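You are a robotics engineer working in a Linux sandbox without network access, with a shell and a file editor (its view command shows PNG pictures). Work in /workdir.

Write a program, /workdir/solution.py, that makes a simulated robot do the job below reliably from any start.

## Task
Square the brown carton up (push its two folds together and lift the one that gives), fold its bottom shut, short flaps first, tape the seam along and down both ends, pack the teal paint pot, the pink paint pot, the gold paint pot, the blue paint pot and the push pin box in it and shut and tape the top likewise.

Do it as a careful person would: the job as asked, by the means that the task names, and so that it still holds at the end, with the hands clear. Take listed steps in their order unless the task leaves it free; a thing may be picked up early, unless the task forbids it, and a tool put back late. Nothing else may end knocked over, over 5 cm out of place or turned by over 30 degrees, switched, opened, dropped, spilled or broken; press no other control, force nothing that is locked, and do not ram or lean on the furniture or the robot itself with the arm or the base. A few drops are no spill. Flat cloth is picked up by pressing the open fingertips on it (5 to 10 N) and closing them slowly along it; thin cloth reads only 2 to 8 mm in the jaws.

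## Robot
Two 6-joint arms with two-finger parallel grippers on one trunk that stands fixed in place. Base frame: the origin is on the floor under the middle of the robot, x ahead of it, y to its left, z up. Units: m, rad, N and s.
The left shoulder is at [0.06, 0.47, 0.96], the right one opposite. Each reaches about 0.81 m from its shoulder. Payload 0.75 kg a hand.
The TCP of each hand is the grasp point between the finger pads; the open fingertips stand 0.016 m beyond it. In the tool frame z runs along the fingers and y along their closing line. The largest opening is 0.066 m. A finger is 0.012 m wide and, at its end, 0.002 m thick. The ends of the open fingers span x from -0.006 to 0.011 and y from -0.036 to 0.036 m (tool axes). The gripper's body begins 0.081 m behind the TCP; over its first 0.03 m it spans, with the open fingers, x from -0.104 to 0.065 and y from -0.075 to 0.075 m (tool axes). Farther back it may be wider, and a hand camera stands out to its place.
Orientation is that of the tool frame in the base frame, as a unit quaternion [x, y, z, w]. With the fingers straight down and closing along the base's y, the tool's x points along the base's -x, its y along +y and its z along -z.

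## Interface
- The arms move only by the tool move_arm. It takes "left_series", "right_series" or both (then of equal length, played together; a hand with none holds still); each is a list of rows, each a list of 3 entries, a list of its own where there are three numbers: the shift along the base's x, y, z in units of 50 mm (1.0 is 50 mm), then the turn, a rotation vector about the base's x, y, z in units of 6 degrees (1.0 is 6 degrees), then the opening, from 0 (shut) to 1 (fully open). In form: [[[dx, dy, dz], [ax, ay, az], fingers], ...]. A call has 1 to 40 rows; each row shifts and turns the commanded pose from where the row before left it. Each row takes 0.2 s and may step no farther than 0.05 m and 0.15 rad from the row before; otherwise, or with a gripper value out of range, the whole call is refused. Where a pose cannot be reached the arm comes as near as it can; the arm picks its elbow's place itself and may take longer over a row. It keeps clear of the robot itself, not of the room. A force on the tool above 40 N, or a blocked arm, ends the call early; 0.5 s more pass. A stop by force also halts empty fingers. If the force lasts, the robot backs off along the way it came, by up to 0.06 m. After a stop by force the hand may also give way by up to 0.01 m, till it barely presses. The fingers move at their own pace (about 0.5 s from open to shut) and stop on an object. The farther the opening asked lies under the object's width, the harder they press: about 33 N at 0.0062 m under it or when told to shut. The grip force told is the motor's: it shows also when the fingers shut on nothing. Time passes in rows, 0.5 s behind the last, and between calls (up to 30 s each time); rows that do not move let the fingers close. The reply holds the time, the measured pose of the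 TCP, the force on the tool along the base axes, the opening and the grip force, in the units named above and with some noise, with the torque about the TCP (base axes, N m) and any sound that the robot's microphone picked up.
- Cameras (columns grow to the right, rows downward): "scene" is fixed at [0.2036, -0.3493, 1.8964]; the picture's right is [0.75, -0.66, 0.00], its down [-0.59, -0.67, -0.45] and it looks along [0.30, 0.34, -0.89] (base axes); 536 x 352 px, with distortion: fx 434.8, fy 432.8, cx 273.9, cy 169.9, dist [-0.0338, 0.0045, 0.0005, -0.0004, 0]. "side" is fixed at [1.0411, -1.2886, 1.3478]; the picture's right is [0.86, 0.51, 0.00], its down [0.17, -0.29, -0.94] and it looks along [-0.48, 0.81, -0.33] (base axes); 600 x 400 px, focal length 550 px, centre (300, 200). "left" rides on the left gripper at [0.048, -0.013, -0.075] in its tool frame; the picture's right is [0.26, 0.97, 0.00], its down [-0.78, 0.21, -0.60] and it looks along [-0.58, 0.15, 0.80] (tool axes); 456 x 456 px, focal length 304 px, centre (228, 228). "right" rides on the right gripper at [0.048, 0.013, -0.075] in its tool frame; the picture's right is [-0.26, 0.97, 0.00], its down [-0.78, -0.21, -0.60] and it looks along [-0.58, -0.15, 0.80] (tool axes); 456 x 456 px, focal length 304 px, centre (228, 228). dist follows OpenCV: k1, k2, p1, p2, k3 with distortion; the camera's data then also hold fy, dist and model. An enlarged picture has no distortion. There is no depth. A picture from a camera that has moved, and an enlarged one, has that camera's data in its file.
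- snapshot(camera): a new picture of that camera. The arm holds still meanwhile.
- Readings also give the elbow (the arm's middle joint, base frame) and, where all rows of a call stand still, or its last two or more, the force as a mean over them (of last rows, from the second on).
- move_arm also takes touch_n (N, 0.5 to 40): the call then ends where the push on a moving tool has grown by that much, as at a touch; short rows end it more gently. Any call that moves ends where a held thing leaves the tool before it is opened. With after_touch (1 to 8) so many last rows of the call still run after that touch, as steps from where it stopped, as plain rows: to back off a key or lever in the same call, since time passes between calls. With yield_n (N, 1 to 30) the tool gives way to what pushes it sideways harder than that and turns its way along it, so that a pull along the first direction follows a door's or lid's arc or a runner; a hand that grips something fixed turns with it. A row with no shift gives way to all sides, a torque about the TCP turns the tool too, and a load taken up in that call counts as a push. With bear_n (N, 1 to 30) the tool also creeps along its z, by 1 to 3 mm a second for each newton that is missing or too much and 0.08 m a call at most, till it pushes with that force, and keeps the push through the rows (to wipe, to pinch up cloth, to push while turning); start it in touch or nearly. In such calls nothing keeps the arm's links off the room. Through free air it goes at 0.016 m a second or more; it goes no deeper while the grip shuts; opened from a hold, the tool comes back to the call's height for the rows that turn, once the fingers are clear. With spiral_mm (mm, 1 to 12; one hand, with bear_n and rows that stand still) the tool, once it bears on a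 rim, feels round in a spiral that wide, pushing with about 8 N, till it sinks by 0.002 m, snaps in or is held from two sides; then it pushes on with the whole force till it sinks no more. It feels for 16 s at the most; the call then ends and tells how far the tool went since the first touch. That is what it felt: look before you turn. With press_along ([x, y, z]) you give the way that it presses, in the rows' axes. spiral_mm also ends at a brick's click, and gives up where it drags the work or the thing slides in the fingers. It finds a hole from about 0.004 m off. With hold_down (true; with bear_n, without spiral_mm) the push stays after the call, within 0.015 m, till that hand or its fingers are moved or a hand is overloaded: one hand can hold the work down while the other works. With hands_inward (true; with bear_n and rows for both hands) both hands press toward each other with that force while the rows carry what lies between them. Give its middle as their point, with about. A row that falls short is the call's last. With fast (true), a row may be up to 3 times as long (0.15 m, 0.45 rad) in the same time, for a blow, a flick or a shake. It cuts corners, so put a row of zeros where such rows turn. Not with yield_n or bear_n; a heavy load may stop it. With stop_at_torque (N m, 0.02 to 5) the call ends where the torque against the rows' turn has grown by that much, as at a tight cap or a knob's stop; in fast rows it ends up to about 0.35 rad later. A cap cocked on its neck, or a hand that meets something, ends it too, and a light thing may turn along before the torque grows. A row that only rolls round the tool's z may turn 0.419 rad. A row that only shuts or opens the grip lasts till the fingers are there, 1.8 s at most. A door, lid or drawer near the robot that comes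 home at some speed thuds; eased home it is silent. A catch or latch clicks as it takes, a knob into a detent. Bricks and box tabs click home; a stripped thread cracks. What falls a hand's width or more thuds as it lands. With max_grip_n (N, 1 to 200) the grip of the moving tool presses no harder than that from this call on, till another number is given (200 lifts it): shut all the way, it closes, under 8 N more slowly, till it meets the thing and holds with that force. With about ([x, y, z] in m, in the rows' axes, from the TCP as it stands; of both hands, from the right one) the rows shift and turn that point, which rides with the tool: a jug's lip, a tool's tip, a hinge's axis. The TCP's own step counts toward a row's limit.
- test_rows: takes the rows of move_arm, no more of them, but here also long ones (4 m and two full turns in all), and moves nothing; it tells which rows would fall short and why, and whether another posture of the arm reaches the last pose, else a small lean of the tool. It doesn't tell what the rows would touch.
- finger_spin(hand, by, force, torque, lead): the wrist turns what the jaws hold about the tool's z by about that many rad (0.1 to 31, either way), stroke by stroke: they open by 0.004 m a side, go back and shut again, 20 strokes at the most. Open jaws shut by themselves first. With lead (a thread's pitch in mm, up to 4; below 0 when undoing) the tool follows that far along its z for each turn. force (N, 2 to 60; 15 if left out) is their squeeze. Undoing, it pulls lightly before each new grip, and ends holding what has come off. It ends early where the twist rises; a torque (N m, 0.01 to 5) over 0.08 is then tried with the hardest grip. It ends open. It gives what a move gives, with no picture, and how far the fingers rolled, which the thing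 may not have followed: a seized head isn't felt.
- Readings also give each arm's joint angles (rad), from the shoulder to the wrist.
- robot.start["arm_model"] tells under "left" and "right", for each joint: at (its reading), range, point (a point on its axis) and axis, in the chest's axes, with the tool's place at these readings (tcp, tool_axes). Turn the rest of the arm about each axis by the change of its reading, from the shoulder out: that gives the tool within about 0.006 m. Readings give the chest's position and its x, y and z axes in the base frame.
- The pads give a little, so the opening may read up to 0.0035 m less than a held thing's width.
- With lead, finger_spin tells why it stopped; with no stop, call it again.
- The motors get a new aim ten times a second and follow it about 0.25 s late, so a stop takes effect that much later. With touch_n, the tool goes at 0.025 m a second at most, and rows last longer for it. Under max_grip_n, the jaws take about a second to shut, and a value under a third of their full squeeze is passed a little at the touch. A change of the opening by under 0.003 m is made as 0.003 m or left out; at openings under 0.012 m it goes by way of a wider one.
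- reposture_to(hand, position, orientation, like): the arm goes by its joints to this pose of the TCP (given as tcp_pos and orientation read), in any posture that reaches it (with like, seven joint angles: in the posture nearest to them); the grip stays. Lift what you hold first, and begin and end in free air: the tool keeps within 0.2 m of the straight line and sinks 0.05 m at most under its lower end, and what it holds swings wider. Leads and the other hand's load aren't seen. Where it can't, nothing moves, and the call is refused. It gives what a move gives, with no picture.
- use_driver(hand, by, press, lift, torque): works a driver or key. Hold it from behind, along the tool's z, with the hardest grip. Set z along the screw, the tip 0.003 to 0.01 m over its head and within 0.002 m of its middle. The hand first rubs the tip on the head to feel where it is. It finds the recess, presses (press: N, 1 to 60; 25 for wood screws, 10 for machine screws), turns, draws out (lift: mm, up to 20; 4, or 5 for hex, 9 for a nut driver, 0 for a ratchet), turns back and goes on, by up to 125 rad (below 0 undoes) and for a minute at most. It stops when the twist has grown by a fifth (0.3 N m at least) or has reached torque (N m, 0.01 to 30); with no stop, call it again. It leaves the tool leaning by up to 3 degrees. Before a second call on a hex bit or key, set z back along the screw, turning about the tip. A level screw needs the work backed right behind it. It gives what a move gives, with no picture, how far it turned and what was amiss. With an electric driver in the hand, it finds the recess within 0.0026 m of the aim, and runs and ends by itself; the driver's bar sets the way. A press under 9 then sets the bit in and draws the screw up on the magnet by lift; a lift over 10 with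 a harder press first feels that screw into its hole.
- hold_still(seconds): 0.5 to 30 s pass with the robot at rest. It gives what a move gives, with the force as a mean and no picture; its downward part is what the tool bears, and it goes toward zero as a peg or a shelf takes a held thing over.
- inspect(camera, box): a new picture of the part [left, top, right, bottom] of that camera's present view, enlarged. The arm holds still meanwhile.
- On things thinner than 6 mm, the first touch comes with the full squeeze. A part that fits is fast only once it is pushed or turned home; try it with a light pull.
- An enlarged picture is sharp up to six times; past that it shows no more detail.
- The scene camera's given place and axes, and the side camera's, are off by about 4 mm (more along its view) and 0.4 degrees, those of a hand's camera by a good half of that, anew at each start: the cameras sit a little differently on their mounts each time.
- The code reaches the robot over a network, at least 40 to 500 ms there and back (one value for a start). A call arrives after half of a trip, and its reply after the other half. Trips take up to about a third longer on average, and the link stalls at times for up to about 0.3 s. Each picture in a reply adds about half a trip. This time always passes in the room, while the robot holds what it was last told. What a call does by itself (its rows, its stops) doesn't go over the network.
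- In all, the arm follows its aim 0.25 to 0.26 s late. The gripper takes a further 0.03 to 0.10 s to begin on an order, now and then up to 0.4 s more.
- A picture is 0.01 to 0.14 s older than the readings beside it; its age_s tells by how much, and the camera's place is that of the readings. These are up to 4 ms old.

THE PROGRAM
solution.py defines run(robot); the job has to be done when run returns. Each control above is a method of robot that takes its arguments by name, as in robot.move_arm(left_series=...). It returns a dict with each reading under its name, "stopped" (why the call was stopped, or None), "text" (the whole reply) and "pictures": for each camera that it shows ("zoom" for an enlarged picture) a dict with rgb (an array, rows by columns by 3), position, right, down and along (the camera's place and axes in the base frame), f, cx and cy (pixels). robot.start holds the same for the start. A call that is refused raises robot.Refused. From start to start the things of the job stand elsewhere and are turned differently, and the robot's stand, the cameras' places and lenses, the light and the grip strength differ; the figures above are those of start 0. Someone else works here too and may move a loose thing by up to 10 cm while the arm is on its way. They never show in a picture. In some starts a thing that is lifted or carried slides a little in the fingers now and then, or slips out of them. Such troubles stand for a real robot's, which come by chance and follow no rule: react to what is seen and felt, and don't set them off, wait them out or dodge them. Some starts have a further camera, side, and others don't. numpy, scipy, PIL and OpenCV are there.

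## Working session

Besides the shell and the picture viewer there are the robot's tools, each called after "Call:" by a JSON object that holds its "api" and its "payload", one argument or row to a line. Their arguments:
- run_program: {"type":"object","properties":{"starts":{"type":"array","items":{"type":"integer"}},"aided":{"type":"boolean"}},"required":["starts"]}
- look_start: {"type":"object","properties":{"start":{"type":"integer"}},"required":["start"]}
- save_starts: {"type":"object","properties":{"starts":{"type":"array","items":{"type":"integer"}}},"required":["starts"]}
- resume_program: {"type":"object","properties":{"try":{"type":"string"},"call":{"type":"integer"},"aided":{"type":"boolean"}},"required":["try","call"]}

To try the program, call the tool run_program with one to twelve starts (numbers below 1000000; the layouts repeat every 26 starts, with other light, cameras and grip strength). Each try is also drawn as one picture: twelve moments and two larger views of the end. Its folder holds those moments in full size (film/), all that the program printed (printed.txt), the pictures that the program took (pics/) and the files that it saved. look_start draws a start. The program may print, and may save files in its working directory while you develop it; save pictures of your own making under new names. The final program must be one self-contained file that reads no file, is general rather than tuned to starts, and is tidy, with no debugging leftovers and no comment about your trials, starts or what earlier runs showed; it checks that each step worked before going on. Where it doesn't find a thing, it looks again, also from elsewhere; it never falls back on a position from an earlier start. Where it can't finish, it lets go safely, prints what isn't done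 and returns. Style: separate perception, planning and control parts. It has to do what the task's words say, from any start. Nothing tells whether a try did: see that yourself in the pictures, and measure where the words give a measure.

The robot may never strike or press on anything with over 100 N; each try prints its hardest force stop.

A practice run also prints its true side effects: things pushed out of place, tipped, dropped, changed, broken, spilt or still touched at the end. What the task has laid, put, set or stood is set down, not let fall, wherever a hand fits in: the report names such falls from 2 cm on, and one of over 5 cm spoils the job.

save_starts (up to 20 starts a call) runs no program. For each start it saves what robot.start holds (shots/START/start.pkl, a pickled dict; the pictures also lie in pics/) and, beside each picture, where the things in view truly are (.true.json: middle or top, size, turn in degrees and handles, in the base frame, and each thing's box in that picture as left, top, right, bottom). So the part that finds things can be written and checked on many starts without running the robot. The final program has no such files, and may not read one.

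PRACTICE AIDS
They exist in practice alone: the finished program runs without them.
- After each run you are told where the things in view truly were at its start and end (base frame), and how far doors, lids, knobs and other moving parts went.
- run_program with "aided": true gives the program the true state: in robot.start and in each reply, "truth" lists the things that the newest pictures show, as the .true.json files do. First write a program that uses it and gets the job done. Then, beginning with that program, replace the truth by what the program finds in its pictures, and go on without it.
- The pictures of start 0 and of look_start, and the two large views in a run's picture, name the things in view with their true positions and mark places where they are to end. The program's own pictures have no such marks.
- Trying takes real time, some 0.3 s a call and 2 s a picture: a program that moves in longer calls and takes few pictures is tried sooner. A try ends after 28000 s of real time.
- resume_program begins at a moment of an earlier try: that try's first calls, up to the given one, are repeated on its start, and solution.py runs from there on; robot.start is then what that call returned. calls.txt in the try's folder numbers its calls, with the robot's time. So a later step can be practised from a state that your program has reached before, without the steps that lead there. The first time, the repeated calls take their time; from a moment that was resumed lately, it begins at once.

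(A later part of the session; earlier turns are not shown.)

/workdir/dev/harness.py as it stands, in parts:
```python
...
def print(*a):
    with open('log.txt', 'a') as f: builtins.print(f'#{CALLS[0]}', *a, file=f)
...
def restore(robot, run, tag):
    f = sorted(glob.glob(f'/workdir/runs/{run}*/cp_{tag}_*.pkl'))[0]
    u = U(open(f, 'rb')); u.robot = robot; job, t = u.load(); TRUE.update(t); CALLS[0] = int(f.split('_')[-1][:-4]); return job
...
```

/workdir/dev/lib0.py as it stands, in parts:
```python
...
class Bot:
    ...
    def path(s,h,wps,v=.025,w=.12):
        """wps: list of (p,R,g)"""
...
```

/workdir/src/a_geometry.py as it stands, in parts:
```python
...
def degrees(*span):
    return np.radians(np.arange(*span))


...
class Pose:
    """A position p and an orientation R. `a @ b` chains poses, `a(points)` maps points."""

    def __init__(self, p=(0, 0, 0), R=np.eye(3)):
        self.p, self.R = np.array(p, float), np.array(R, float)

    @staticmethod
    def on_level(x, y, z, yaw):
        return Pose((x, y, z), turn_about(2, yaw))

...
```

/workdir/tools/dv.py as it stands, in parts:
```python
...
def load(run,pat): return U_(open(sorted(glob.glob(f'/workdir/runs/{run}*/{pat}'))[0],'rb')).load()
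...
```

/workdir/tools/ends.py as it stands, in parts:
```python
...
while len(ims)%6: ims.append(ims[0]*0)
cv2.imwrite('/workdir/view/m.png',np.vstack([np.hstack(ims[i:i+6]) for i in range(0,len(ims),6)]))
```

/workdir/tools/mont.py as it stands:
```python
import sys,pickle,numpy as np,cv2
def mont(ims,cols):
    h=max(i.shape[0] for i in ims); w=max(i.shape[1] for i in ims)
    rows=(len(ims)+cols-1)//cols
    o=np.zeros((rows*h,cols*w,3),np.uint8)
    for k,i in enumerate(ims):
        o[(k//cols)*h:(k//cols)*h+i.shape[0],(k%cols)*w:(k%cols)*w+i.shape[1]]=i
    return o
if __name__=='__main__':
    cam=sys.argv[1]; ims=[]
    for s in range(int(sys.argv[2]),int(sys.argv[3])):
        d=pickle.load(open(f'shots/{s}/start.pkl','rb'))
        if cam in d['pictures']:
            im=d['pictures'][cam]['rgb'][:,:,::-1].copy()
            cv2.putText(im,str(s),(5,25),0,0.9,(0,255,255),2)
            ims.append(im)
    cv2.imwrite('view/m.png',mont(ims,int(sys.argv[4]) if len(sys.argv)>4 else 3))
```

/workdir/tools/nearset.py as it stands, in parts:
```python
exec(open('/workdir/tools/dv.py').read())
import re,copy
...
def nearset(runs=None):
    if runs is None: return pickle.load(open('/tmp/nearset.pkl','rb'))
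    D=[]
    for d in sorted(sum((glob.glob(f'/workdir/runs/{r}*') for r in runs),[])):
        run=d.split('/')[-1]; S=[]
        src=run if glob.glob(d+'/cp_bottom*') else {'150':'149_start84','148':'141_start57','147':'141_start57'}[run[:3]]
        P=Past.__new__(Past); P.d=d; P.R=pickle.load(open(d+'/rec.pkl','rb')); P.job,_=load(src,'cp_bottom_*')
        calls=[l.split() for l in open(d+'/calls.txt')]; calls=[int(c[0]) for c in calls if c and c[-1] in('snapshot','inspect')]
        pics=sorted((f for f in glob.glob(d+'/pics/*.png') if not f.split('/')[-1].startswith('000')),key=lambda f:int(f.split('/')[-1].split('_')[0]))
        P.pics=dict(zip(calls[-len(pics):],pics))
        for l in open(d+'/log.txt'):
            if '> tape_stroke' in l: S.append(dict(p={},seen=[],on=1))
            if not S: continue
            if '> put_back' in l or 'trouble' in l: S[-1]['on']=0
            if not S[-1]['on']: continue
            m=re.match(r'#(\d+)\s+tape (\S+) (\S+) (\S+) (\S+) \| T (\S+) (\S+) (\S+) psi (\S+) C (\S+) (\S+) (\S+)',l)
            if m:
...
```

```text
truly, at the end (base frame, m): brown carton middle [0.388, -0.123, 0.79], turned 149.0 degrees; teal paint pot middle [0.342, -0.045, 0.767], turned 47.0 degrees; brown carton inside top [0.428, -0.057, 0.748], turned 149.0 degrees; pink paint pot middle [0.477, -0.128, 0.767], turned 176.0 degrees; gold paint pot middle [0.512, -0.066, 0.767], turned -98.0 degrees; blue paint pot middle [0.377, 0.018, 0.767], turned -72.0 degrees; push pin box middle [0.42, -0.063, 0.764], turned 17.0 degrees; red tape gun middle [0.499, -0.397, 0.769], turned -9.0 degrees
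truly, parts that move: brown carton left bottom flap turns from 90 (shut) to 0 (open) degrees: 0 at the start, -0.6 to 137.7 on the way, 89.7 at the end; brown carton front bottom flap turns from 90 (shut) to 0 (open) degrees: 0 at the start, -3.6 to 90.3 on the way, 90 at the end; brown carton left wall turns from 90 (shut) to 0 (open) degrees: 2 at the start, 2 to 134.6 on the way, 88.4 at the end; brown carton left top flap turns from 90 (shut) to 0 (open) degrees: 0 at the start, -1.2 to 126.4 on the way, 90 at the end; brown carton front top flap turns from 90 (shut) to 0 (open) degrees: 0 at the start, -41.6 to 90.3 on the way, 90.2 at the end; brown carton back bottom flap turns from 90 (shut) to 0 (open) degrees: 0 at the start, -5.9 to 90.3 on the way, 90 at the end; brown carton back wall turns from 90 (shut) to 0 (open) degrees: 178 at the start, 45.4 to 178 on the way, 91.6 at the end; brown carton back top flap turns from 90 (shut) to 0 (open) degrees: 0 at the start, -44.1 to 90.3 on the way, 90.3 at the end
calibrated: 97% of 1011 edge points agree
done: finding the things
done: squaring the carton up
done: folding the bottom shut
done: taping the bottom
done: turning the carton over
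done: packing
done: folding the top shut
done: taping the top
done: tidying up

start 137: the program ran to its end; ended at 1722 s after 1047 calls; force stops 0; side effects: none; picture: runs/156_start137/film.png
truly, at the start (base frame, m): brown carton middle [0.363, 0.058, 0.742], turned -65.0 degrees; teal paint pot middle [0.653, 0.152, 0.76], turned -71.0 degrees; brown carton inside top [0.325, 0.04, 0.818], turned -65.0 degrees; pink paint pot middle [0.523, 0.237, 0.76], turned -78.0 degrees; gold paint pot middle [0.421, -0.302, 0.76], turned -77.0 degrees; blue paint pot middle [0.449, -0.403, 0.76], turned -111.0 degrees; push pin box middle [0.353, 0.25, 0.757], turned -105.0 degrees; brown carton back bottom flap middle [0.349, -0.114, 0.751], turned to 0.0 degrees (shut 90.0, open 0.0); brown carton right bottom flap middle [0.365, -0.14, 0.744], turned to -0.0 degrees (shut 90.0, open 0.0); brown carton left top flap middle [0.425, 0.12, 0.748], turned to 0.0 degrees (shut 90.0, open 0.0); brown carton back wall middle [0.427, -0.078, 0.751], turned to 178.0 degrees (shut 90.0, open 0.0); brown carton left wall middle [0.35, 0.085, 0.748], turned to 2.0 degrees (shut 90.0, open 0.0); brown carton front top flap middle [0.441, 0.095, 0.742], turned to 0.0 degrees (shut 90.0, open 0.0); brown carton right wall middle [0.44, -0.105, 0.744], turned to 2.0 degrees (shut 90.0, open 0.0); brown carton front bottom flap middle [0.285, 0.021, 0.742], turned to 0.0 degrees (shut 90.0, open 0.0); brown carton left bottom flap middle [0.275, 0.05, 0.748], turned to 0.0 degrees (shut 90.0, open 0.0)
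truly, at the end (base frame, m): brown carton middle [0.39, -0.121, 0.79], turned 149.0 degrees; teal paint pot middle [0.342, -0.046, 0.767], turned 99.0 degrees; brown carton inside top [0.43, -0.055, 0.748], turned 149.0 degrees; pink paint pot middle [0.48, -0.123, 0.767], turned 157.0 degrees; gold paint pot middle [0.512, -0.067, 0.767], turned -132.0 degrees; blue paint pot middle [0.38, 0.022, 0.767], turned 106.0 degrees; push pin box middle [0.42, -0.062, 0.764], turned 17.0 degrees; red tape gun middle [0.437, -0.522, 0.769], turned 5.0 degrees
truly, parts that move: brown carton back bottom flap turns from 90 (shut) to 0 (open) degrees: 0 at the start, -12.2 to 90.3 on the way, 90 at the end; brown carton right bottom flap turns from 90 (shut) to 0 (open) degrees: -0 at the start, -1.5 to 137.1 on the way, 89.7 at the end; brown carton left top flap turns from 90 (shut) to 0 (open) degrees: 0 at the start, -1.3 to 122.4 on the way, 90 at the end; brown carton back wall turns from 90 (shut) to 0 (open) degrees: 178 at the start, 45 to 178 on the way, 91.7 at the end; brown carton left wall turns from 90 (shut) to 0 (open) degrees: 2 at the start, 2 to 135 on the way, 88.3 at the end; brown carton front top flap turns from 90 (shut) to 0 (open) degrees: 0 at the start, -43.6 to 90.3 on the way, 90.2 at the end; brown carton right wall turns from 90 (shut) to 0 (open) degrees: 2 at the start, 2 to 135 on the way, 88.3 at the end; brown carton front bottom flap turns from 90 (shut) to 0 (open) degrees: 0 at the start, -3.4 to 90.3 on the way, 90 at the end
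calibrated: 98% of 1049 edge points agree
done: finding the things
done: squaring the carton up
done: folding the bottom shut
done: taping the bottom
done: turning the carton over
done: packing
done: folding the top shut
done: taping the top
done: tidying up

start 138: the program ran to its end; ended at 2043 s after 1000 calls; force stops 0; side effects: none; picture: runs/156_start138/film.png
truly, at the start (base frame, m): brown carton middle [0.332, 0.063, 0.742], turned -77.0 degrees; teal paint pot middle [0.48, 0.229, 0.76], turned -52.0 degrees; brown carton inside top [0.291, 0.054, 0.818], turned -77.0 degrees; pink paint pot middle [0.498, 0.382, 0.76], turned -85.0 degrees; gold paint pot middle [0.692, -0.212, 0.76], turned -76.0 degrees; blue paint pot middle [0.683, -0.312, 0.76], turned -72.0 degrees; push pin box middle [0.267, 0.233, 0.757], turned -80.0 degrees; brown carton left top flap middle [0.405, 0.111, 0.748], turned to 0.0 degrees (shut 90.0, open 0.0); brown carton front top flap middle [0.416, 0.083, 0.742], turned to 0.0 degrees (shut 90.0, open 0.0); carton leaflet middle [0.724, 0.112, 0.873], turned -93.0 degrees; brown carton left wall middle [0.325, 0.093, 0.748], turned to 2.0 degrees (shut 90.0, open 0.0); red tape gun middle [0.381, -0.377, 0.769], turned 8.0 degrees; brown carton left bottom flap middle [0.245, 0.074, 0.748], turned to 0.0 degrees (shut 90.0, open 0.0); brown carton front bottom flap middle [0.248, 0.044, 0.742], turned to 0.0 degrees (shut 90.0, open 0.0)
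truly, at the end (base frame, m): brown carton middle [0.377, -0.126, 0.79], turned 148.0 degrees; teal paint pot middle [0.465, -0.126, 0.767], turned -177.0 degrees; brown carton inside top [0.418, -0.06, 0.748], turned 148.0 degrees; pink paint pot middle [0.331, -0.047, 0.767], turned 93.0 degrees; gold paint pot middle [0.501, -0.07, 0.767], turned -57.0 degrees; blue paint pot middle [0.366, 0.012, 0.767], turned 2.0 degrees; push pin box middle [0.409, -0.069, 0.764], turned 16.0 degrees; red tape gun middle [0.381, -0.375, 0.769], turned 21.0 degrees
truly, parts that move: brown carton left top flap turns from 90 (shut) to 0 (open) degrees: 0 at the start, -1.3 to 126.6 on the way, 90 at the end; brown carton front top flap turns from 90 (shut) to 0 (open) degrees: 0 at the start, -41.3 to 90.3 on the way, 90.2 at the end; brown carton left wall turns from 90 (shut) to 0 (open) degrees: 2 at the start, 2 to 135 on the way, 88.2 at the end; brown carton left bottom flap turns from 90 (shut) to 0 (open) degrees: 0 at the start, -0.2 to 137.2 on the way, 89.7 at the end; brown carton front bottom flap turns from 90 (shut) to 0 (open) degrees: 0 at the start, -2.8 to 90.3 on the way, 90 at the end; brown carton back top flap turns from 90 (shut) to 0 (open) degrees: 0 at the start, -46.7 to 90.3 on the way, 90.3 at the end; brown carton back wall turns from 90 (shut) to 0 (open) degrees: 178 at the start, 45 to 178 on the way, 91.8 at the end; brown carton back bottom flap turns from 90 (shut) to 0 (open) degrees: 0 at the start, -9.7 to 90.3 on the way, 90 at the end
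calibrated: 93% of 948 edge points agree
done: finding the things
done: squaring the carton up
done: folding the bottom shut
done: taping the bottom
done: turning the carton over
done: packing
done: folding the top shut
done: taping the top
done: tidying up

start 139: the program ran to its end; ended at 2034 s after 1077 calls; force stops 0; side effects: none; picture: runs/156_start139/film.png
truly, at the start (base frame, m): teal paint pot middle [0.545, 0.219, 0.76], turned -93.0 degrees; brown carton inside top [0.383, -0.017, 0.818], turned -77.0 degrees; pink paint pot middle [0.543, 0.321, 0.76], turned -101.0 degrees; gold paint pot middle [0.512, -0.285, 0.76], turned -104.0 degrees; blue paint pot middle [0.664, -0.3, 0.76], turned -113.0 degrees; push pin box middle [0.404, 0.224, 0.757], turned -107.0 degrees; brown carton back bottom flap middle [0.373, -0.173, 0.751], turned to 0.0 degrees (shut 90.0, open 0.0); brown carton right bottom flap middle [0.383, -0.202, 0.744], turned to -0.0 degrees (shut 90.0, open 0.0); brown carton back wall middle [0.457, -0.154, 0.751], turned to 178.0 degrees (shut 90.0, open 0.0); brown carton front bottom flap middle [0.34, -0.027, 0.742], turned to 0.0 degrees (shut 90.0, open 0.0); brown carton left bottom flap middle [0.337, 0.003, 0.748], turned to 0.0 degrees (shut 90.0, open 0.0); brown carton left wall middle [0.418, 0.021, 0.748], turned to 2.0 degrees (shut 90.0, open 0.0); brown carton back top flap middle [0.541, -0.135, 0.751], turned to 0.0 degrees (shut 90.0, open 0.0); brown carton front top flap middle [0.509, 0.011, 0.742], turned to 0.0 degrees (shut 90.0, open 0.0); brown carton left top flap middle [0.498, 0.039, 0.748], turned to 0.0 degrees (shut 90.0, open 0.0)
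truly, at the end (base frame, m): brown carton middle [0.39, -0.119, 0.79], turned 148.0 degrees; teal paint pot middle [0.345, -0.039, 0.767], turned 14.0 degrees; brown carton inside top [0.43, -0.054, 0.748], turned 148.0 degrees; pink paint pot middle [0.477, -0.127, 0.767], turned 154.0 degrees; gold paint pot middle [0.513, -0.065, 0.767], turned 3.0 degrees; blue paint pot middle [0.378, 0.02, 0.767], turned -70.0 degrees; push pin box middle [0.422, -0.061, 0.764], turned -175.0 degrees; red tape gun middle [0.474, -0.46, 0.769], turned 16.0 degrees
truly, parts that move: brown carton back bottom flap turns from 90 (shut) to 0 (open) degrees: 0 at the start, -12.2 to 90.3 on the way, 90 at the end; brown carton right bottom flap turns from 90 (shut) to 0 (open) degrees: -0 at the start, -0.3 to 137.1 on the way, 89.7 at the end; brown carton back wall turns from 90 (shut) to 0 (open) degrees: 178 at the start, 45 to 178 on the way, 91.8 at the end; brown carton front bottom flap turns from 90 (shut) to 0 (open) degrees: 0 at the start, -3 to 90.3 on the way, 90 at the end; brown carton left bottom flap turns from 90 (shut) to 0 (open) degrees: 0 at the start, -0.4 to 137.4 on the way, 89.7 at the end; brown carton left wall turns from 90 (shut) to 0 (open) degrees: 2 at the start, 2 to 135 on the way, 88.2 at the end; brown carton back top flap turns from 90 (shut) to 0 (open) degrees: 0 at the start, -38.6 to 90.3 on the way, 90.2 at the end; brown carton front top flap turns from 90 (shut) to 0 (open) degrees: 0 at the start, -50.8 to 90.3 on the way, 90 at the end
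calibrated: 96% of 1062 edge points agree
done: finding the things
done: squaring the carton up
done: folding the bottom shut
done: taping the bottom
done: turning the carton over
done: packing
done: folding the top shut
done: taping the top
done: tidying up

start 140: the program ran to its end; ended at 1801 s after 1012 calls; force stops 0; side effects: none; picture: runs/156_start140/film.png
truly, at the start (base frame, m): brown carton middle [0.408, 0.011, 0.742], turned -97.0 degrees; teal paint pot middle [0.546, 0.214, 0.76], turned -110.0 degrees; brown carton inside top [0.367, 0.016, 0.818], turned -97.0 degrees; pink paint pot middle [0.649, 0.245, 0.76], turned -65.0 degrees; gold paint pot middle [0.518, -0.315, 0.76], turned -121.0 degrees; blue paint pot middle [0.67, -0.34, 0.76], turned -121.0 degrees; push pin box middle [0.367, 0.255, 0.757], turned -108.0 degrees; brown carton back wall middle [0.389, -0.138, 0.751], turned to 178.0 degrees (shut 90.0, open 0.0); brown carton back top flap middle [0.475, -0.149, 0.751], turned to 0.0 degrees (shut 90.0, open 0.0); brown carton back bottom flap middle [0.304, -0.127, 0.751], turned to 0.0 degrees (shut 90.0, open 0.0); brown carton left wall middle [0.412, 0.041, 0.748], turned to 2.0 degrees (shut 90.0, open 0.0); brown carton front top flap middle [0.494, 0.0, 0.742], turned to 0.0 degrees (shut 90.0, open 0.0); brown carton front bottom flap middle [0.323, 0.021, 0.742], turned to 0.0 degrees (shut 90.0, open 0.0); brown carton left top flap middle [0.494, 0.03, 0.748], turned to 0.0 degrees (shut 90.0, open 0.0); brown carton left bottom flap middle [0.33, 0.051, 0.748], turned to 0.0 degrees (shut 90.0, open 0.0); red tape gun middle [0.463, -0.458, 0.769], turned 3.0 degrees
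truly, at the end (base frame, m): brown carton middle [0.387, -0.119, 0.79], turned 150.0 degrees; teal paint pot middle [0.34, -0.04, 0.767], turned 44.0 degrees; brown carton inside top [0.426, -0.052, 0.748], turned 150.0 degrees; pink paint pot middle [0.476, -0.121, 0.767], turned -131.0 degrees; gold paint pot middle [0.509, -0.06, 0.767], turned -150.0 degrees; blue paint pot middle [0.372, 0.021, 0.767], turned -37.0 degrees; push pin box middle [0.419, -0.059, 0.764], turned 6.0 degrees; red tape gun middle [0.464, -0.463, 0.769], turned 14.0 degrees
truly, parts that move: brown carton back wall turns from 90 (shut) to 0 (open) degrees: 178 at the start, 45 to 178 on the way, 91.8 at the end; brown carton back top flap turns from 90 (shut) to 0 (open) degrees: 0 at the start, -45.4 to 90.3 on the way, 90.3 at the end; brown carton back bottom flap turns from 90 (shut) to 0 (open) degrees: 0 at the start, -12.5 to 90.3 on the way, 90 at the end; brown carton left wall turns from 90 (shut) to 0 (open) degrees: 2 at the start, 2 to 135 on the way, 88.2 at the end; brown carton front top flap turns from 90 (shut) to 0 (open) degrees: 0 at the start, -50 to 90.3 on the way, 90.2 at the end; brown carton front bottom flap turns from 90 (shut) to 0 (open) degrees: 0 at the start, -2 to 90.3 on the way, 90 at the end; brown carton left top flap turns from 90 (shut) to 0 (open) degrees: 0 at the start, -1.3 to 123.5 on the way, 90 at the end; brown carton left bottom flap turns from 90 (shut) to 0 (open) degrees: 0 at the start, -0.2 to 138.6 on the way, 89.7 at the end
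calibrated: 98% of 1018 edge points agree
done: finding the things
done: squaring the carton up
done: folding the bottom shut
done: taping the bottom
done: turning the carton over
done: packing
done: folding the top shut
done: taping the top
done: tidying up

start 141: the program ran to its end; ended at 1781 s after 1029 calls; force stops 0; side effects: none; picture: runs/156_start141/film.png
truly, at the start (base frame, m): teal paint pot middle [0.639, 0.226, 0.76], turned -95.0 degrees; brown carton inside top [0.437, 0.12, 0.818], turned -114.0 degrees; pink paint pot middle [0.696, 0.321, 0.76], turned -73.0 degrees; gold paint pot middle [0.643, -0.222, 0.76], turned -96.0 degrees; blue paint pot middle [0.589, -0.3, 0.76], turned -108.0 degrees; push pin box middle [0.5, 0.282, 0.757], turned -117.0 degrees; brown carton right wall middle [0.403, -0.062, 0.744], turned to 2.0 degrees (shut 90.0, open 0.0); brown carton back wall middle [0.415, -0.034, 0.751], turned to 178.0 degrees (shut 90.0, open 0.0); brown carton right top flap middle [0.478, -0.095, 0.744], turned to -0.0 degrees (shut 90.0, open 0.0); brown carton back top flap middle [0.494, -0.069, 0.751], turned to 0.0 degrees (shut 90.0, open 0.0); brown carton right bottom flap middle [0.327, -0.028, 0.744], turned to -0.0 degrees (shut 90.0, open 0.0); brown carton back bottom flap middle [0.336, 0.001, 0.751], turned to 0.0 degrees (shut 90.0, open 0.0); paint cup middle [0.1, 0.91, 0.783], turned 65.0 degrees; brown carton front top flap middle [0.554, 0.068, 0.742], turned to 0.0 degrees (shut 90.0, open 0.0); brown carton front bottom flap middle [0.396, 0.138, 0.742], turned to 0.0 degrees (shut 90.0, open 0.0); brown carton left wall middle [0.487, 0.131, 0.748], turned to 2.0 degrees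 (shut 90.0, open 0.0)
truly, at the end (base frame, m): brown carton middle [0.387, -0.126, 0.79], turned 151.0 degrees; teal paint pot middle [0.337, -0.049, 0.767], turned 58.0 degrees; brown carton inside top [0.424, -0.059, 0.748], turned 151.0 degrees; pink paint pot middle [0.473, -0.126, 0.767], turned -159.0 degrees; gold paint pot middle [0.507, -0.064, 0.767], turned -156.0 degrees; blue paint pot middle [0.366, 0.009, 0.767], turned 37.0 degrees; push pin box middle [0.413, -0.064, 0.764], turned -160.0 degrees; red tape gun middle [0.485, -0.438, 0.769], turned 19.0 degrees; paint cup middle [0.1, 0.91, 0.783], turned 65.0 degrees
truly, parts that move: brown carton right wall turns from 90 (shut) to 0 (open) degrees: 2 at the start, 2 to 135 on the way, 88 at the end; brown carton back wall turns from 90 (shut) to 0 (open) degrees: 178 at the start, 45 to 178 on the way, 92 at the end; brown carton right top flap turns from 90 (shut) to 0 (open) degrees: -0 at the start, -0.1 to 124.9 on the way, 89.9 at the end; brown carton back top flap turns from 90 (shut) to 0 (open) degrees: 0 at the start, -45.7 to 90.3 on the way, 90.2 at the end; brown carton right bottom flap turns from 90 (shut) to 0 (open) degrees: -0 at the start, -0.4 to 136.8 on the way, 89.7 at the end; brown carton back bottom flap turns from 90 (shut) to 0 (open) degrees: 0 at the start, -6.1 to 90.3 on the way, 90 at the end; brown carton front top flap turns from 90 (shut) to 0 (open) degrees: 0 at the start, -48.6 to 90.3 on the way, 90.2 at the end; brown carton front bottom flap turns from 90 (shut) to 0 (open) degrees: 0 at the start, -2.4 to 90.3 on the way, 90 at the end
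calibrated: 98% of 991 edge points agree
done: finding the things
done: squaring the carton up
done: folding the bottom shut
done: taping the bottom
done: turning the carton over
done: packing
done: folding the top shut
done: taping the top
done: tidying up
```

```bash
cd /workdir; ls runs/156_start132 runs/156_start132/film; ls runs/156_start132/pics | wc -l; tail -5 runs/156_start132/calls.txt; cat tools/z.py
```

```text
runs/156_start132:
calls.txt
film
film.png
pics
printed.txt
solution.py

runs/156_start132/film:
00_0s.png
01_70s.png
02_140s.png
03_224s.png
04_364s.png
05_566s.png
06_923s.png
07_1138s.png
08_1409s.png
09_1736s.png
10_2142s.png
11_2610s.png
1046
1574 2604.0 s move_arm
1575 2605.1 s move_arm
1576 2606.6 s move_arm
1577 2608.3 s move_arm
1578 2610.0 s move_arm
import sys; sys.path.insert(0,'tools')
from mont import mont
import cv2,glob
# usage: z.py run pattern cols [scale] [from] [to]
run=sorted(glob.glob(f'runs/{sys.argv[1]}*'))[-1]
f=sorted(glob.glob(run+'/'+sys.argv[2]))
sc=float(sys.argv[4]) if len(sys.argv)>4 else 1
if len(sys.argv)>6: f=f[int(sys.argv[5]):int(sys.argv[6])]
elif len(sys.argv)>5: f=f[int(sys.argv[5]):]
print([x.split('/')[-1] for x in f])
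ims=[]
for x in f:
    im=cv2.resize(cv2.imread(x),None,fx=sc,fy=sc,interpolation=cv2.INTER_AREA)
    cv2.putText(im,x.split('/')[-1][:-4],(3,14),0,0.5,(0,255,255),1)
    ims.append(im)
import numpy as np
if not ims: ims=[np.zeros((20,20,3),"uint8")]
cv2.imwrite('view/m.png',mont(ims,int(sys.argv[3])))
```

View /workdir/runs/156_start132/film.png

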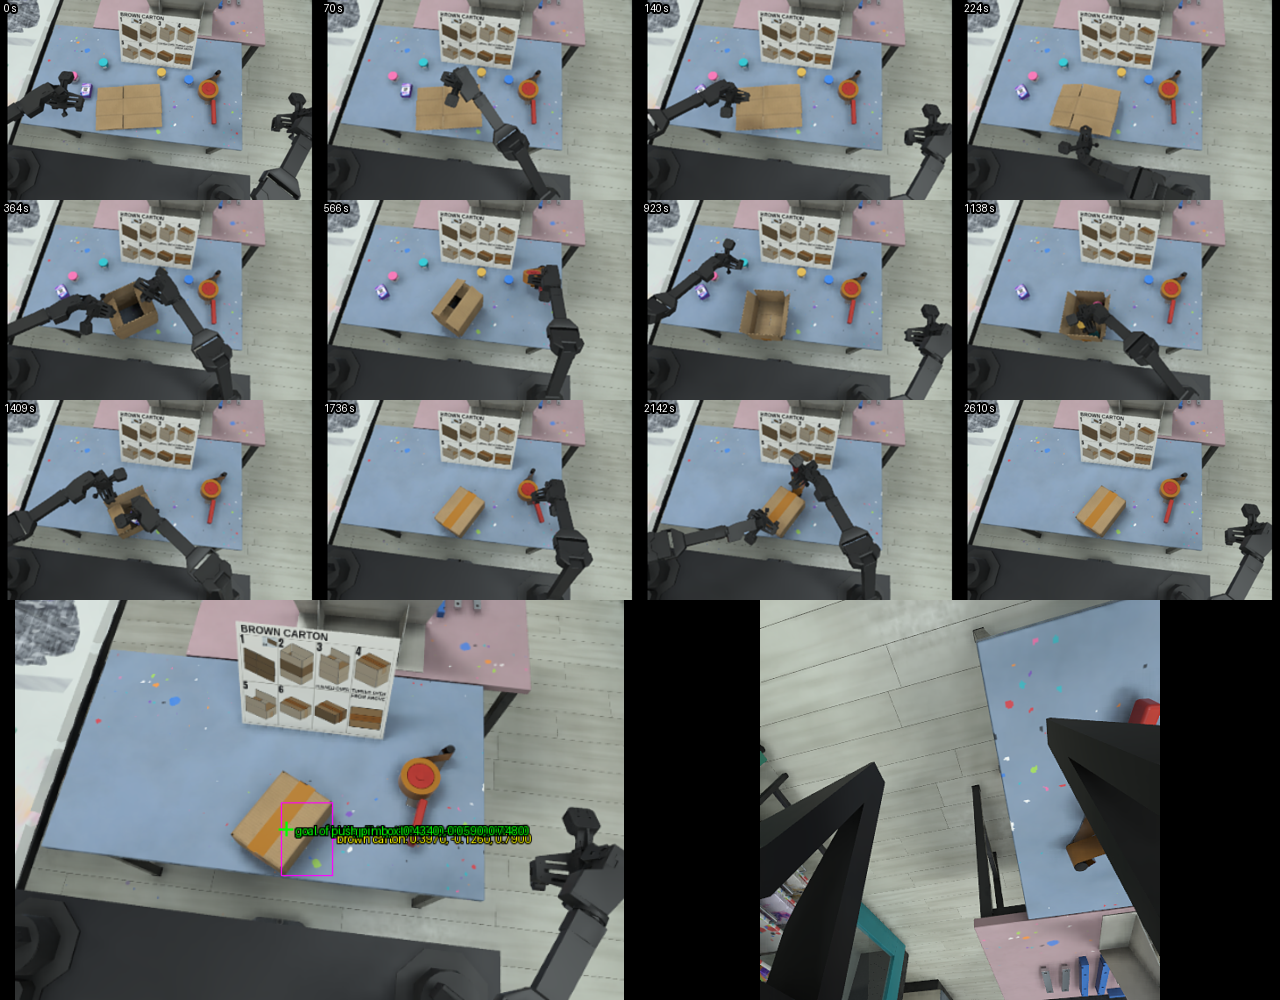

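```bash
cd /workdir && cat > tools/checks.py <<'E'
"""checks.py RUN...: the pictures of the tape checks (a zoom followed by hand pictures, with the hands empty)"""
import sys,glob,json,cv2,numpy as np
sys.path.insert(0,'/workdir/tools')
from mont import mont
def pics(run):
    d=sorted(glob.glob(f'/workdir/runs/{run}*'))[0]
    return sorted((f for f in glob.glob(d+'/pics/*.png') if not f.split('/')[-1].startswith('000')),key=lambda f:int(f.split('/')[-1].split('_')[0]))
if __name__=='__main__':
    P=pics(sys.argv[1]); a,b=int(sys.argv[2]),int(sys.argv[3]); ims=[]
    for f in P[a:b or None]:
        im=cv2.resize(cv2.imread(f),(300,300),interpolation=cv2.INTER_AREA); cv2.putText(im,f.split('/')[-1][:-4],(3,14),0,.5,(0,255,255),1); ims.append(im)
    cv2.imwrite('/workdir/view/m.png',mont(ims,5))
E
python3 tools/checks.py 156_start132 -15 0
```

```text
(no output)
```

View /workdir/view/m.png

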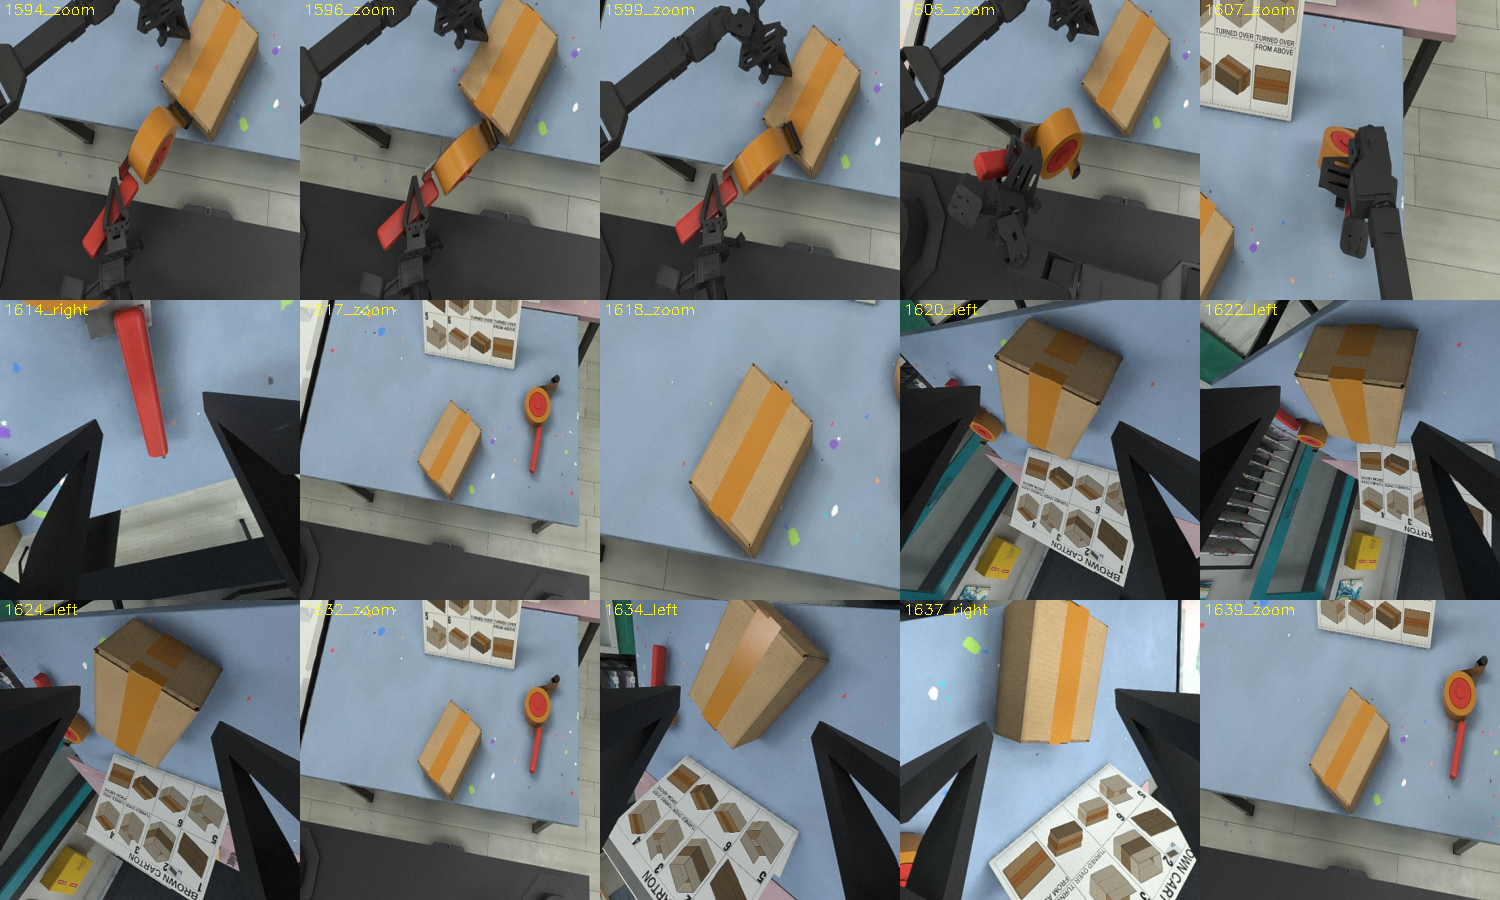

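```bash
cd /workdir && cat > tools/runs_of.py <<'E'
import sys; sys.path.insert(0,'/workdir/tools')
from checks import *
import itertools
def zoom_runs(run,least=4):
    P=pics(run); out=[]
    for k,g in itertools.groupby(P,key=lambda f:f.endswith('zoom.png')):
        g=list(g)
        if k and len(g)>=least:
            J=[json.load(open(f[:-4]+'.json')) for f in g]
            out.append(g)
    return out
if __name__=='__main__':
    for run in sys.argv[1:]:
        print(run,[(g[0].split('/')[-1][:-9],len(g)) for g in zoom_runs(run)])
E
python3 tools/runs_of.py $(ls runs | grep ^156_)
```

```text
156_start130 [('046', 4), ('463', 9), ('1034', 8)]
156_start131 [('045', 4), ('443', 8), ('1055', 9)]
156_start132 [('045', 4), ('431', 11), ('1033', 15), ('1224', 15), ('1415', 7), ('1588', 8)]
156_start133 [('045', 4), ('474', 8), ('1020', 9)]
156_start134 [('480', 9), ('1056', 12), ('1237', 13)]
156_start135 [('507', 10), ('1089', 11), ('1279', 8), ('1447', 11)]
156_start136 [('045', 4), ('458', 8), ('998', 10)]
156_start137 [('045', 4), ('508', 10), ('1067', 11)]
156_start138 [('045', 4), ('460', 9), ('1024', 9)]
156_start139 [('476', 8), ('1103', 9)]
156_start140 [('461', 8), ('1040', 8)]
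156_start141 [('045', 4), ('478', 8), ('1048', 11)]
```

```bash
cd /workdir && cat > tools/nearpics.py <<'E'
import sys; sys.path.insert(0,'/workdir/tools')
from runs_of import *
ims=[]; N=int(sys.argv[1])
for spec in sys.argv[2:]:
    run,k=spec.split(':'); g=zoom_runs(run,6)[int(k)][:-2]
    if len(g)>N: g=[g[int(round(i))] for i in np.linspace(0,len(g)-1,N)]
    for f in g+[None]*(N-len(g)):
        im=np.zeros((220,220,3),'uint8') if f is None else cv2.resize(cv2.imread(f)[20:-20,20:-20],(220,220),interpolation=cv2.INTER_AREA)
        if f: cv2.putText(im,run[-3:]+' '+f.split('/')[-1][:-9],(3,14),0,.45,(0,255,255),1)
        ims.append(im)
cv2.imwrite('/workdir/view/m.png',mont(ims,N))
E
python3 tools/nearpics.py 8 156_start132:1 156_start132:2 156_start132:3 156_start132:4 156_start135:1 156_start135:2
```

```text
(no output)
```

View /workdir/view/m.png

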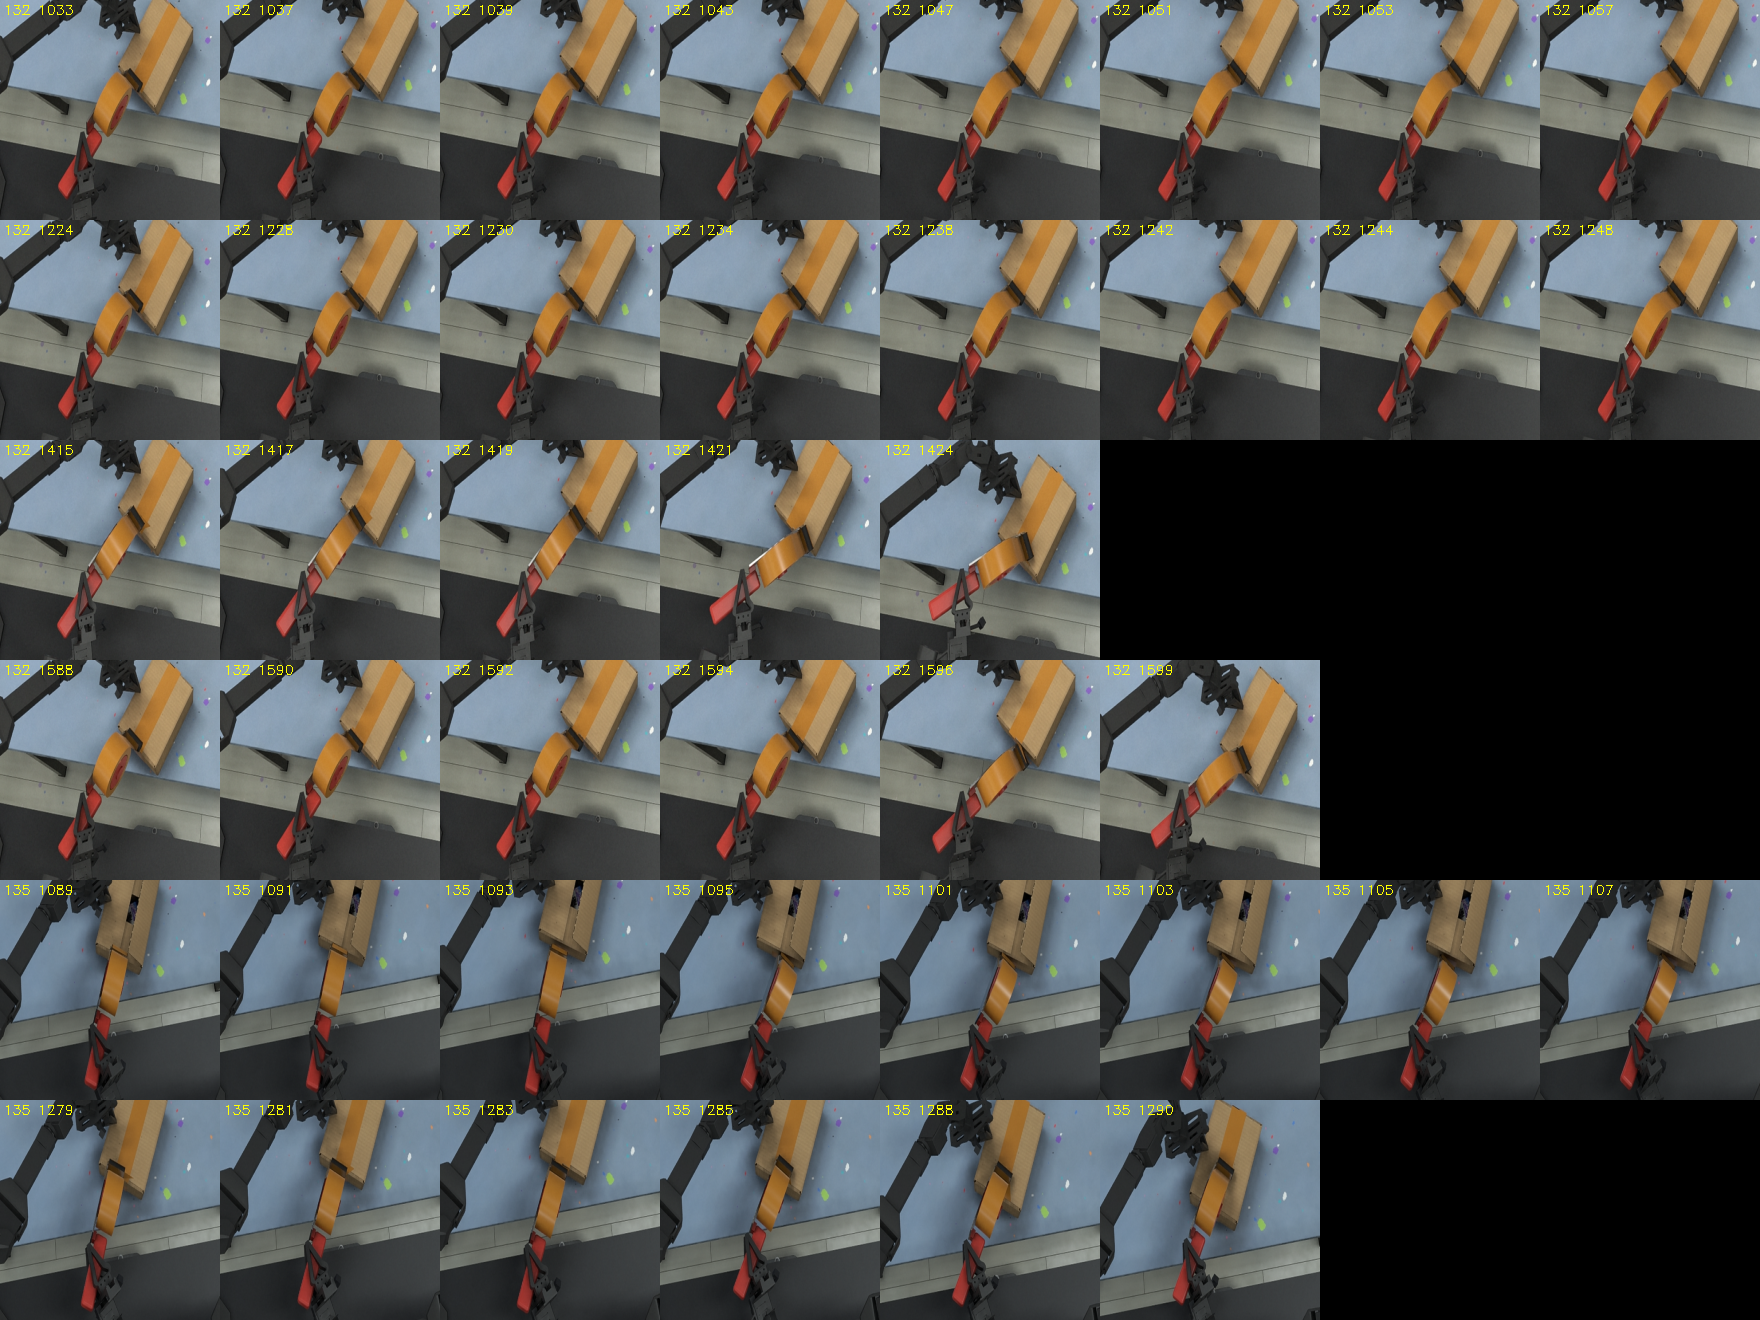

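```bash
cd /workdir && cat > tools/ends.py <<'E'
"""ends.py RUN: for each start the last left (near end) and right (far end) check pictures"""
import sys,os; sys.path.insert(0,'/workdir/tools')
from checks import *
ims=[]
for run in sorted(r for r in os.listdir('/workdir/runs') if r.startswith(sys.argv[1]+'_')):
    P=pics(run)
    for cam in ('left','right'):
        for f in [f for f in P if f.endswith(cam+'.png')][::-1]:
            J=json.load(open(f[:-4]+'.json')); 
            if J['along'][2]>-.85: break
        im=cv2.imread(f); R=np.array([J['right'],J['down'],J['along']]); up=R@(0,0,1.)
        a=np.degrees(np.arctan2(up[0],-up[1])); c=(R@(np.array([.422,-.055,.80])-J['position'])); c=np.array([J['cx'],J['cy']])+J['f']*c[:2]/c[2]
        M=cv2.getRotationMatrix2D(tuple(c),a,.85); M[:,2]+=(130,95)-c
        im=cv2.warpAffine(im,M,(260,250)); im=np.clip(im*(150/np.percentile(im,90)),0,255).astype('uint8')
        cv2.putText(im,run.split('start')[1]+(' near' if cam=='left' else ' far'),(3,14),0,.5,(0,255,255),1); ims.append(im)
cv2.imwrite('/workdir/view/m.png',mont(ims,6))
E
python3 tools/ends.py 156
```

```text
(no output)
```

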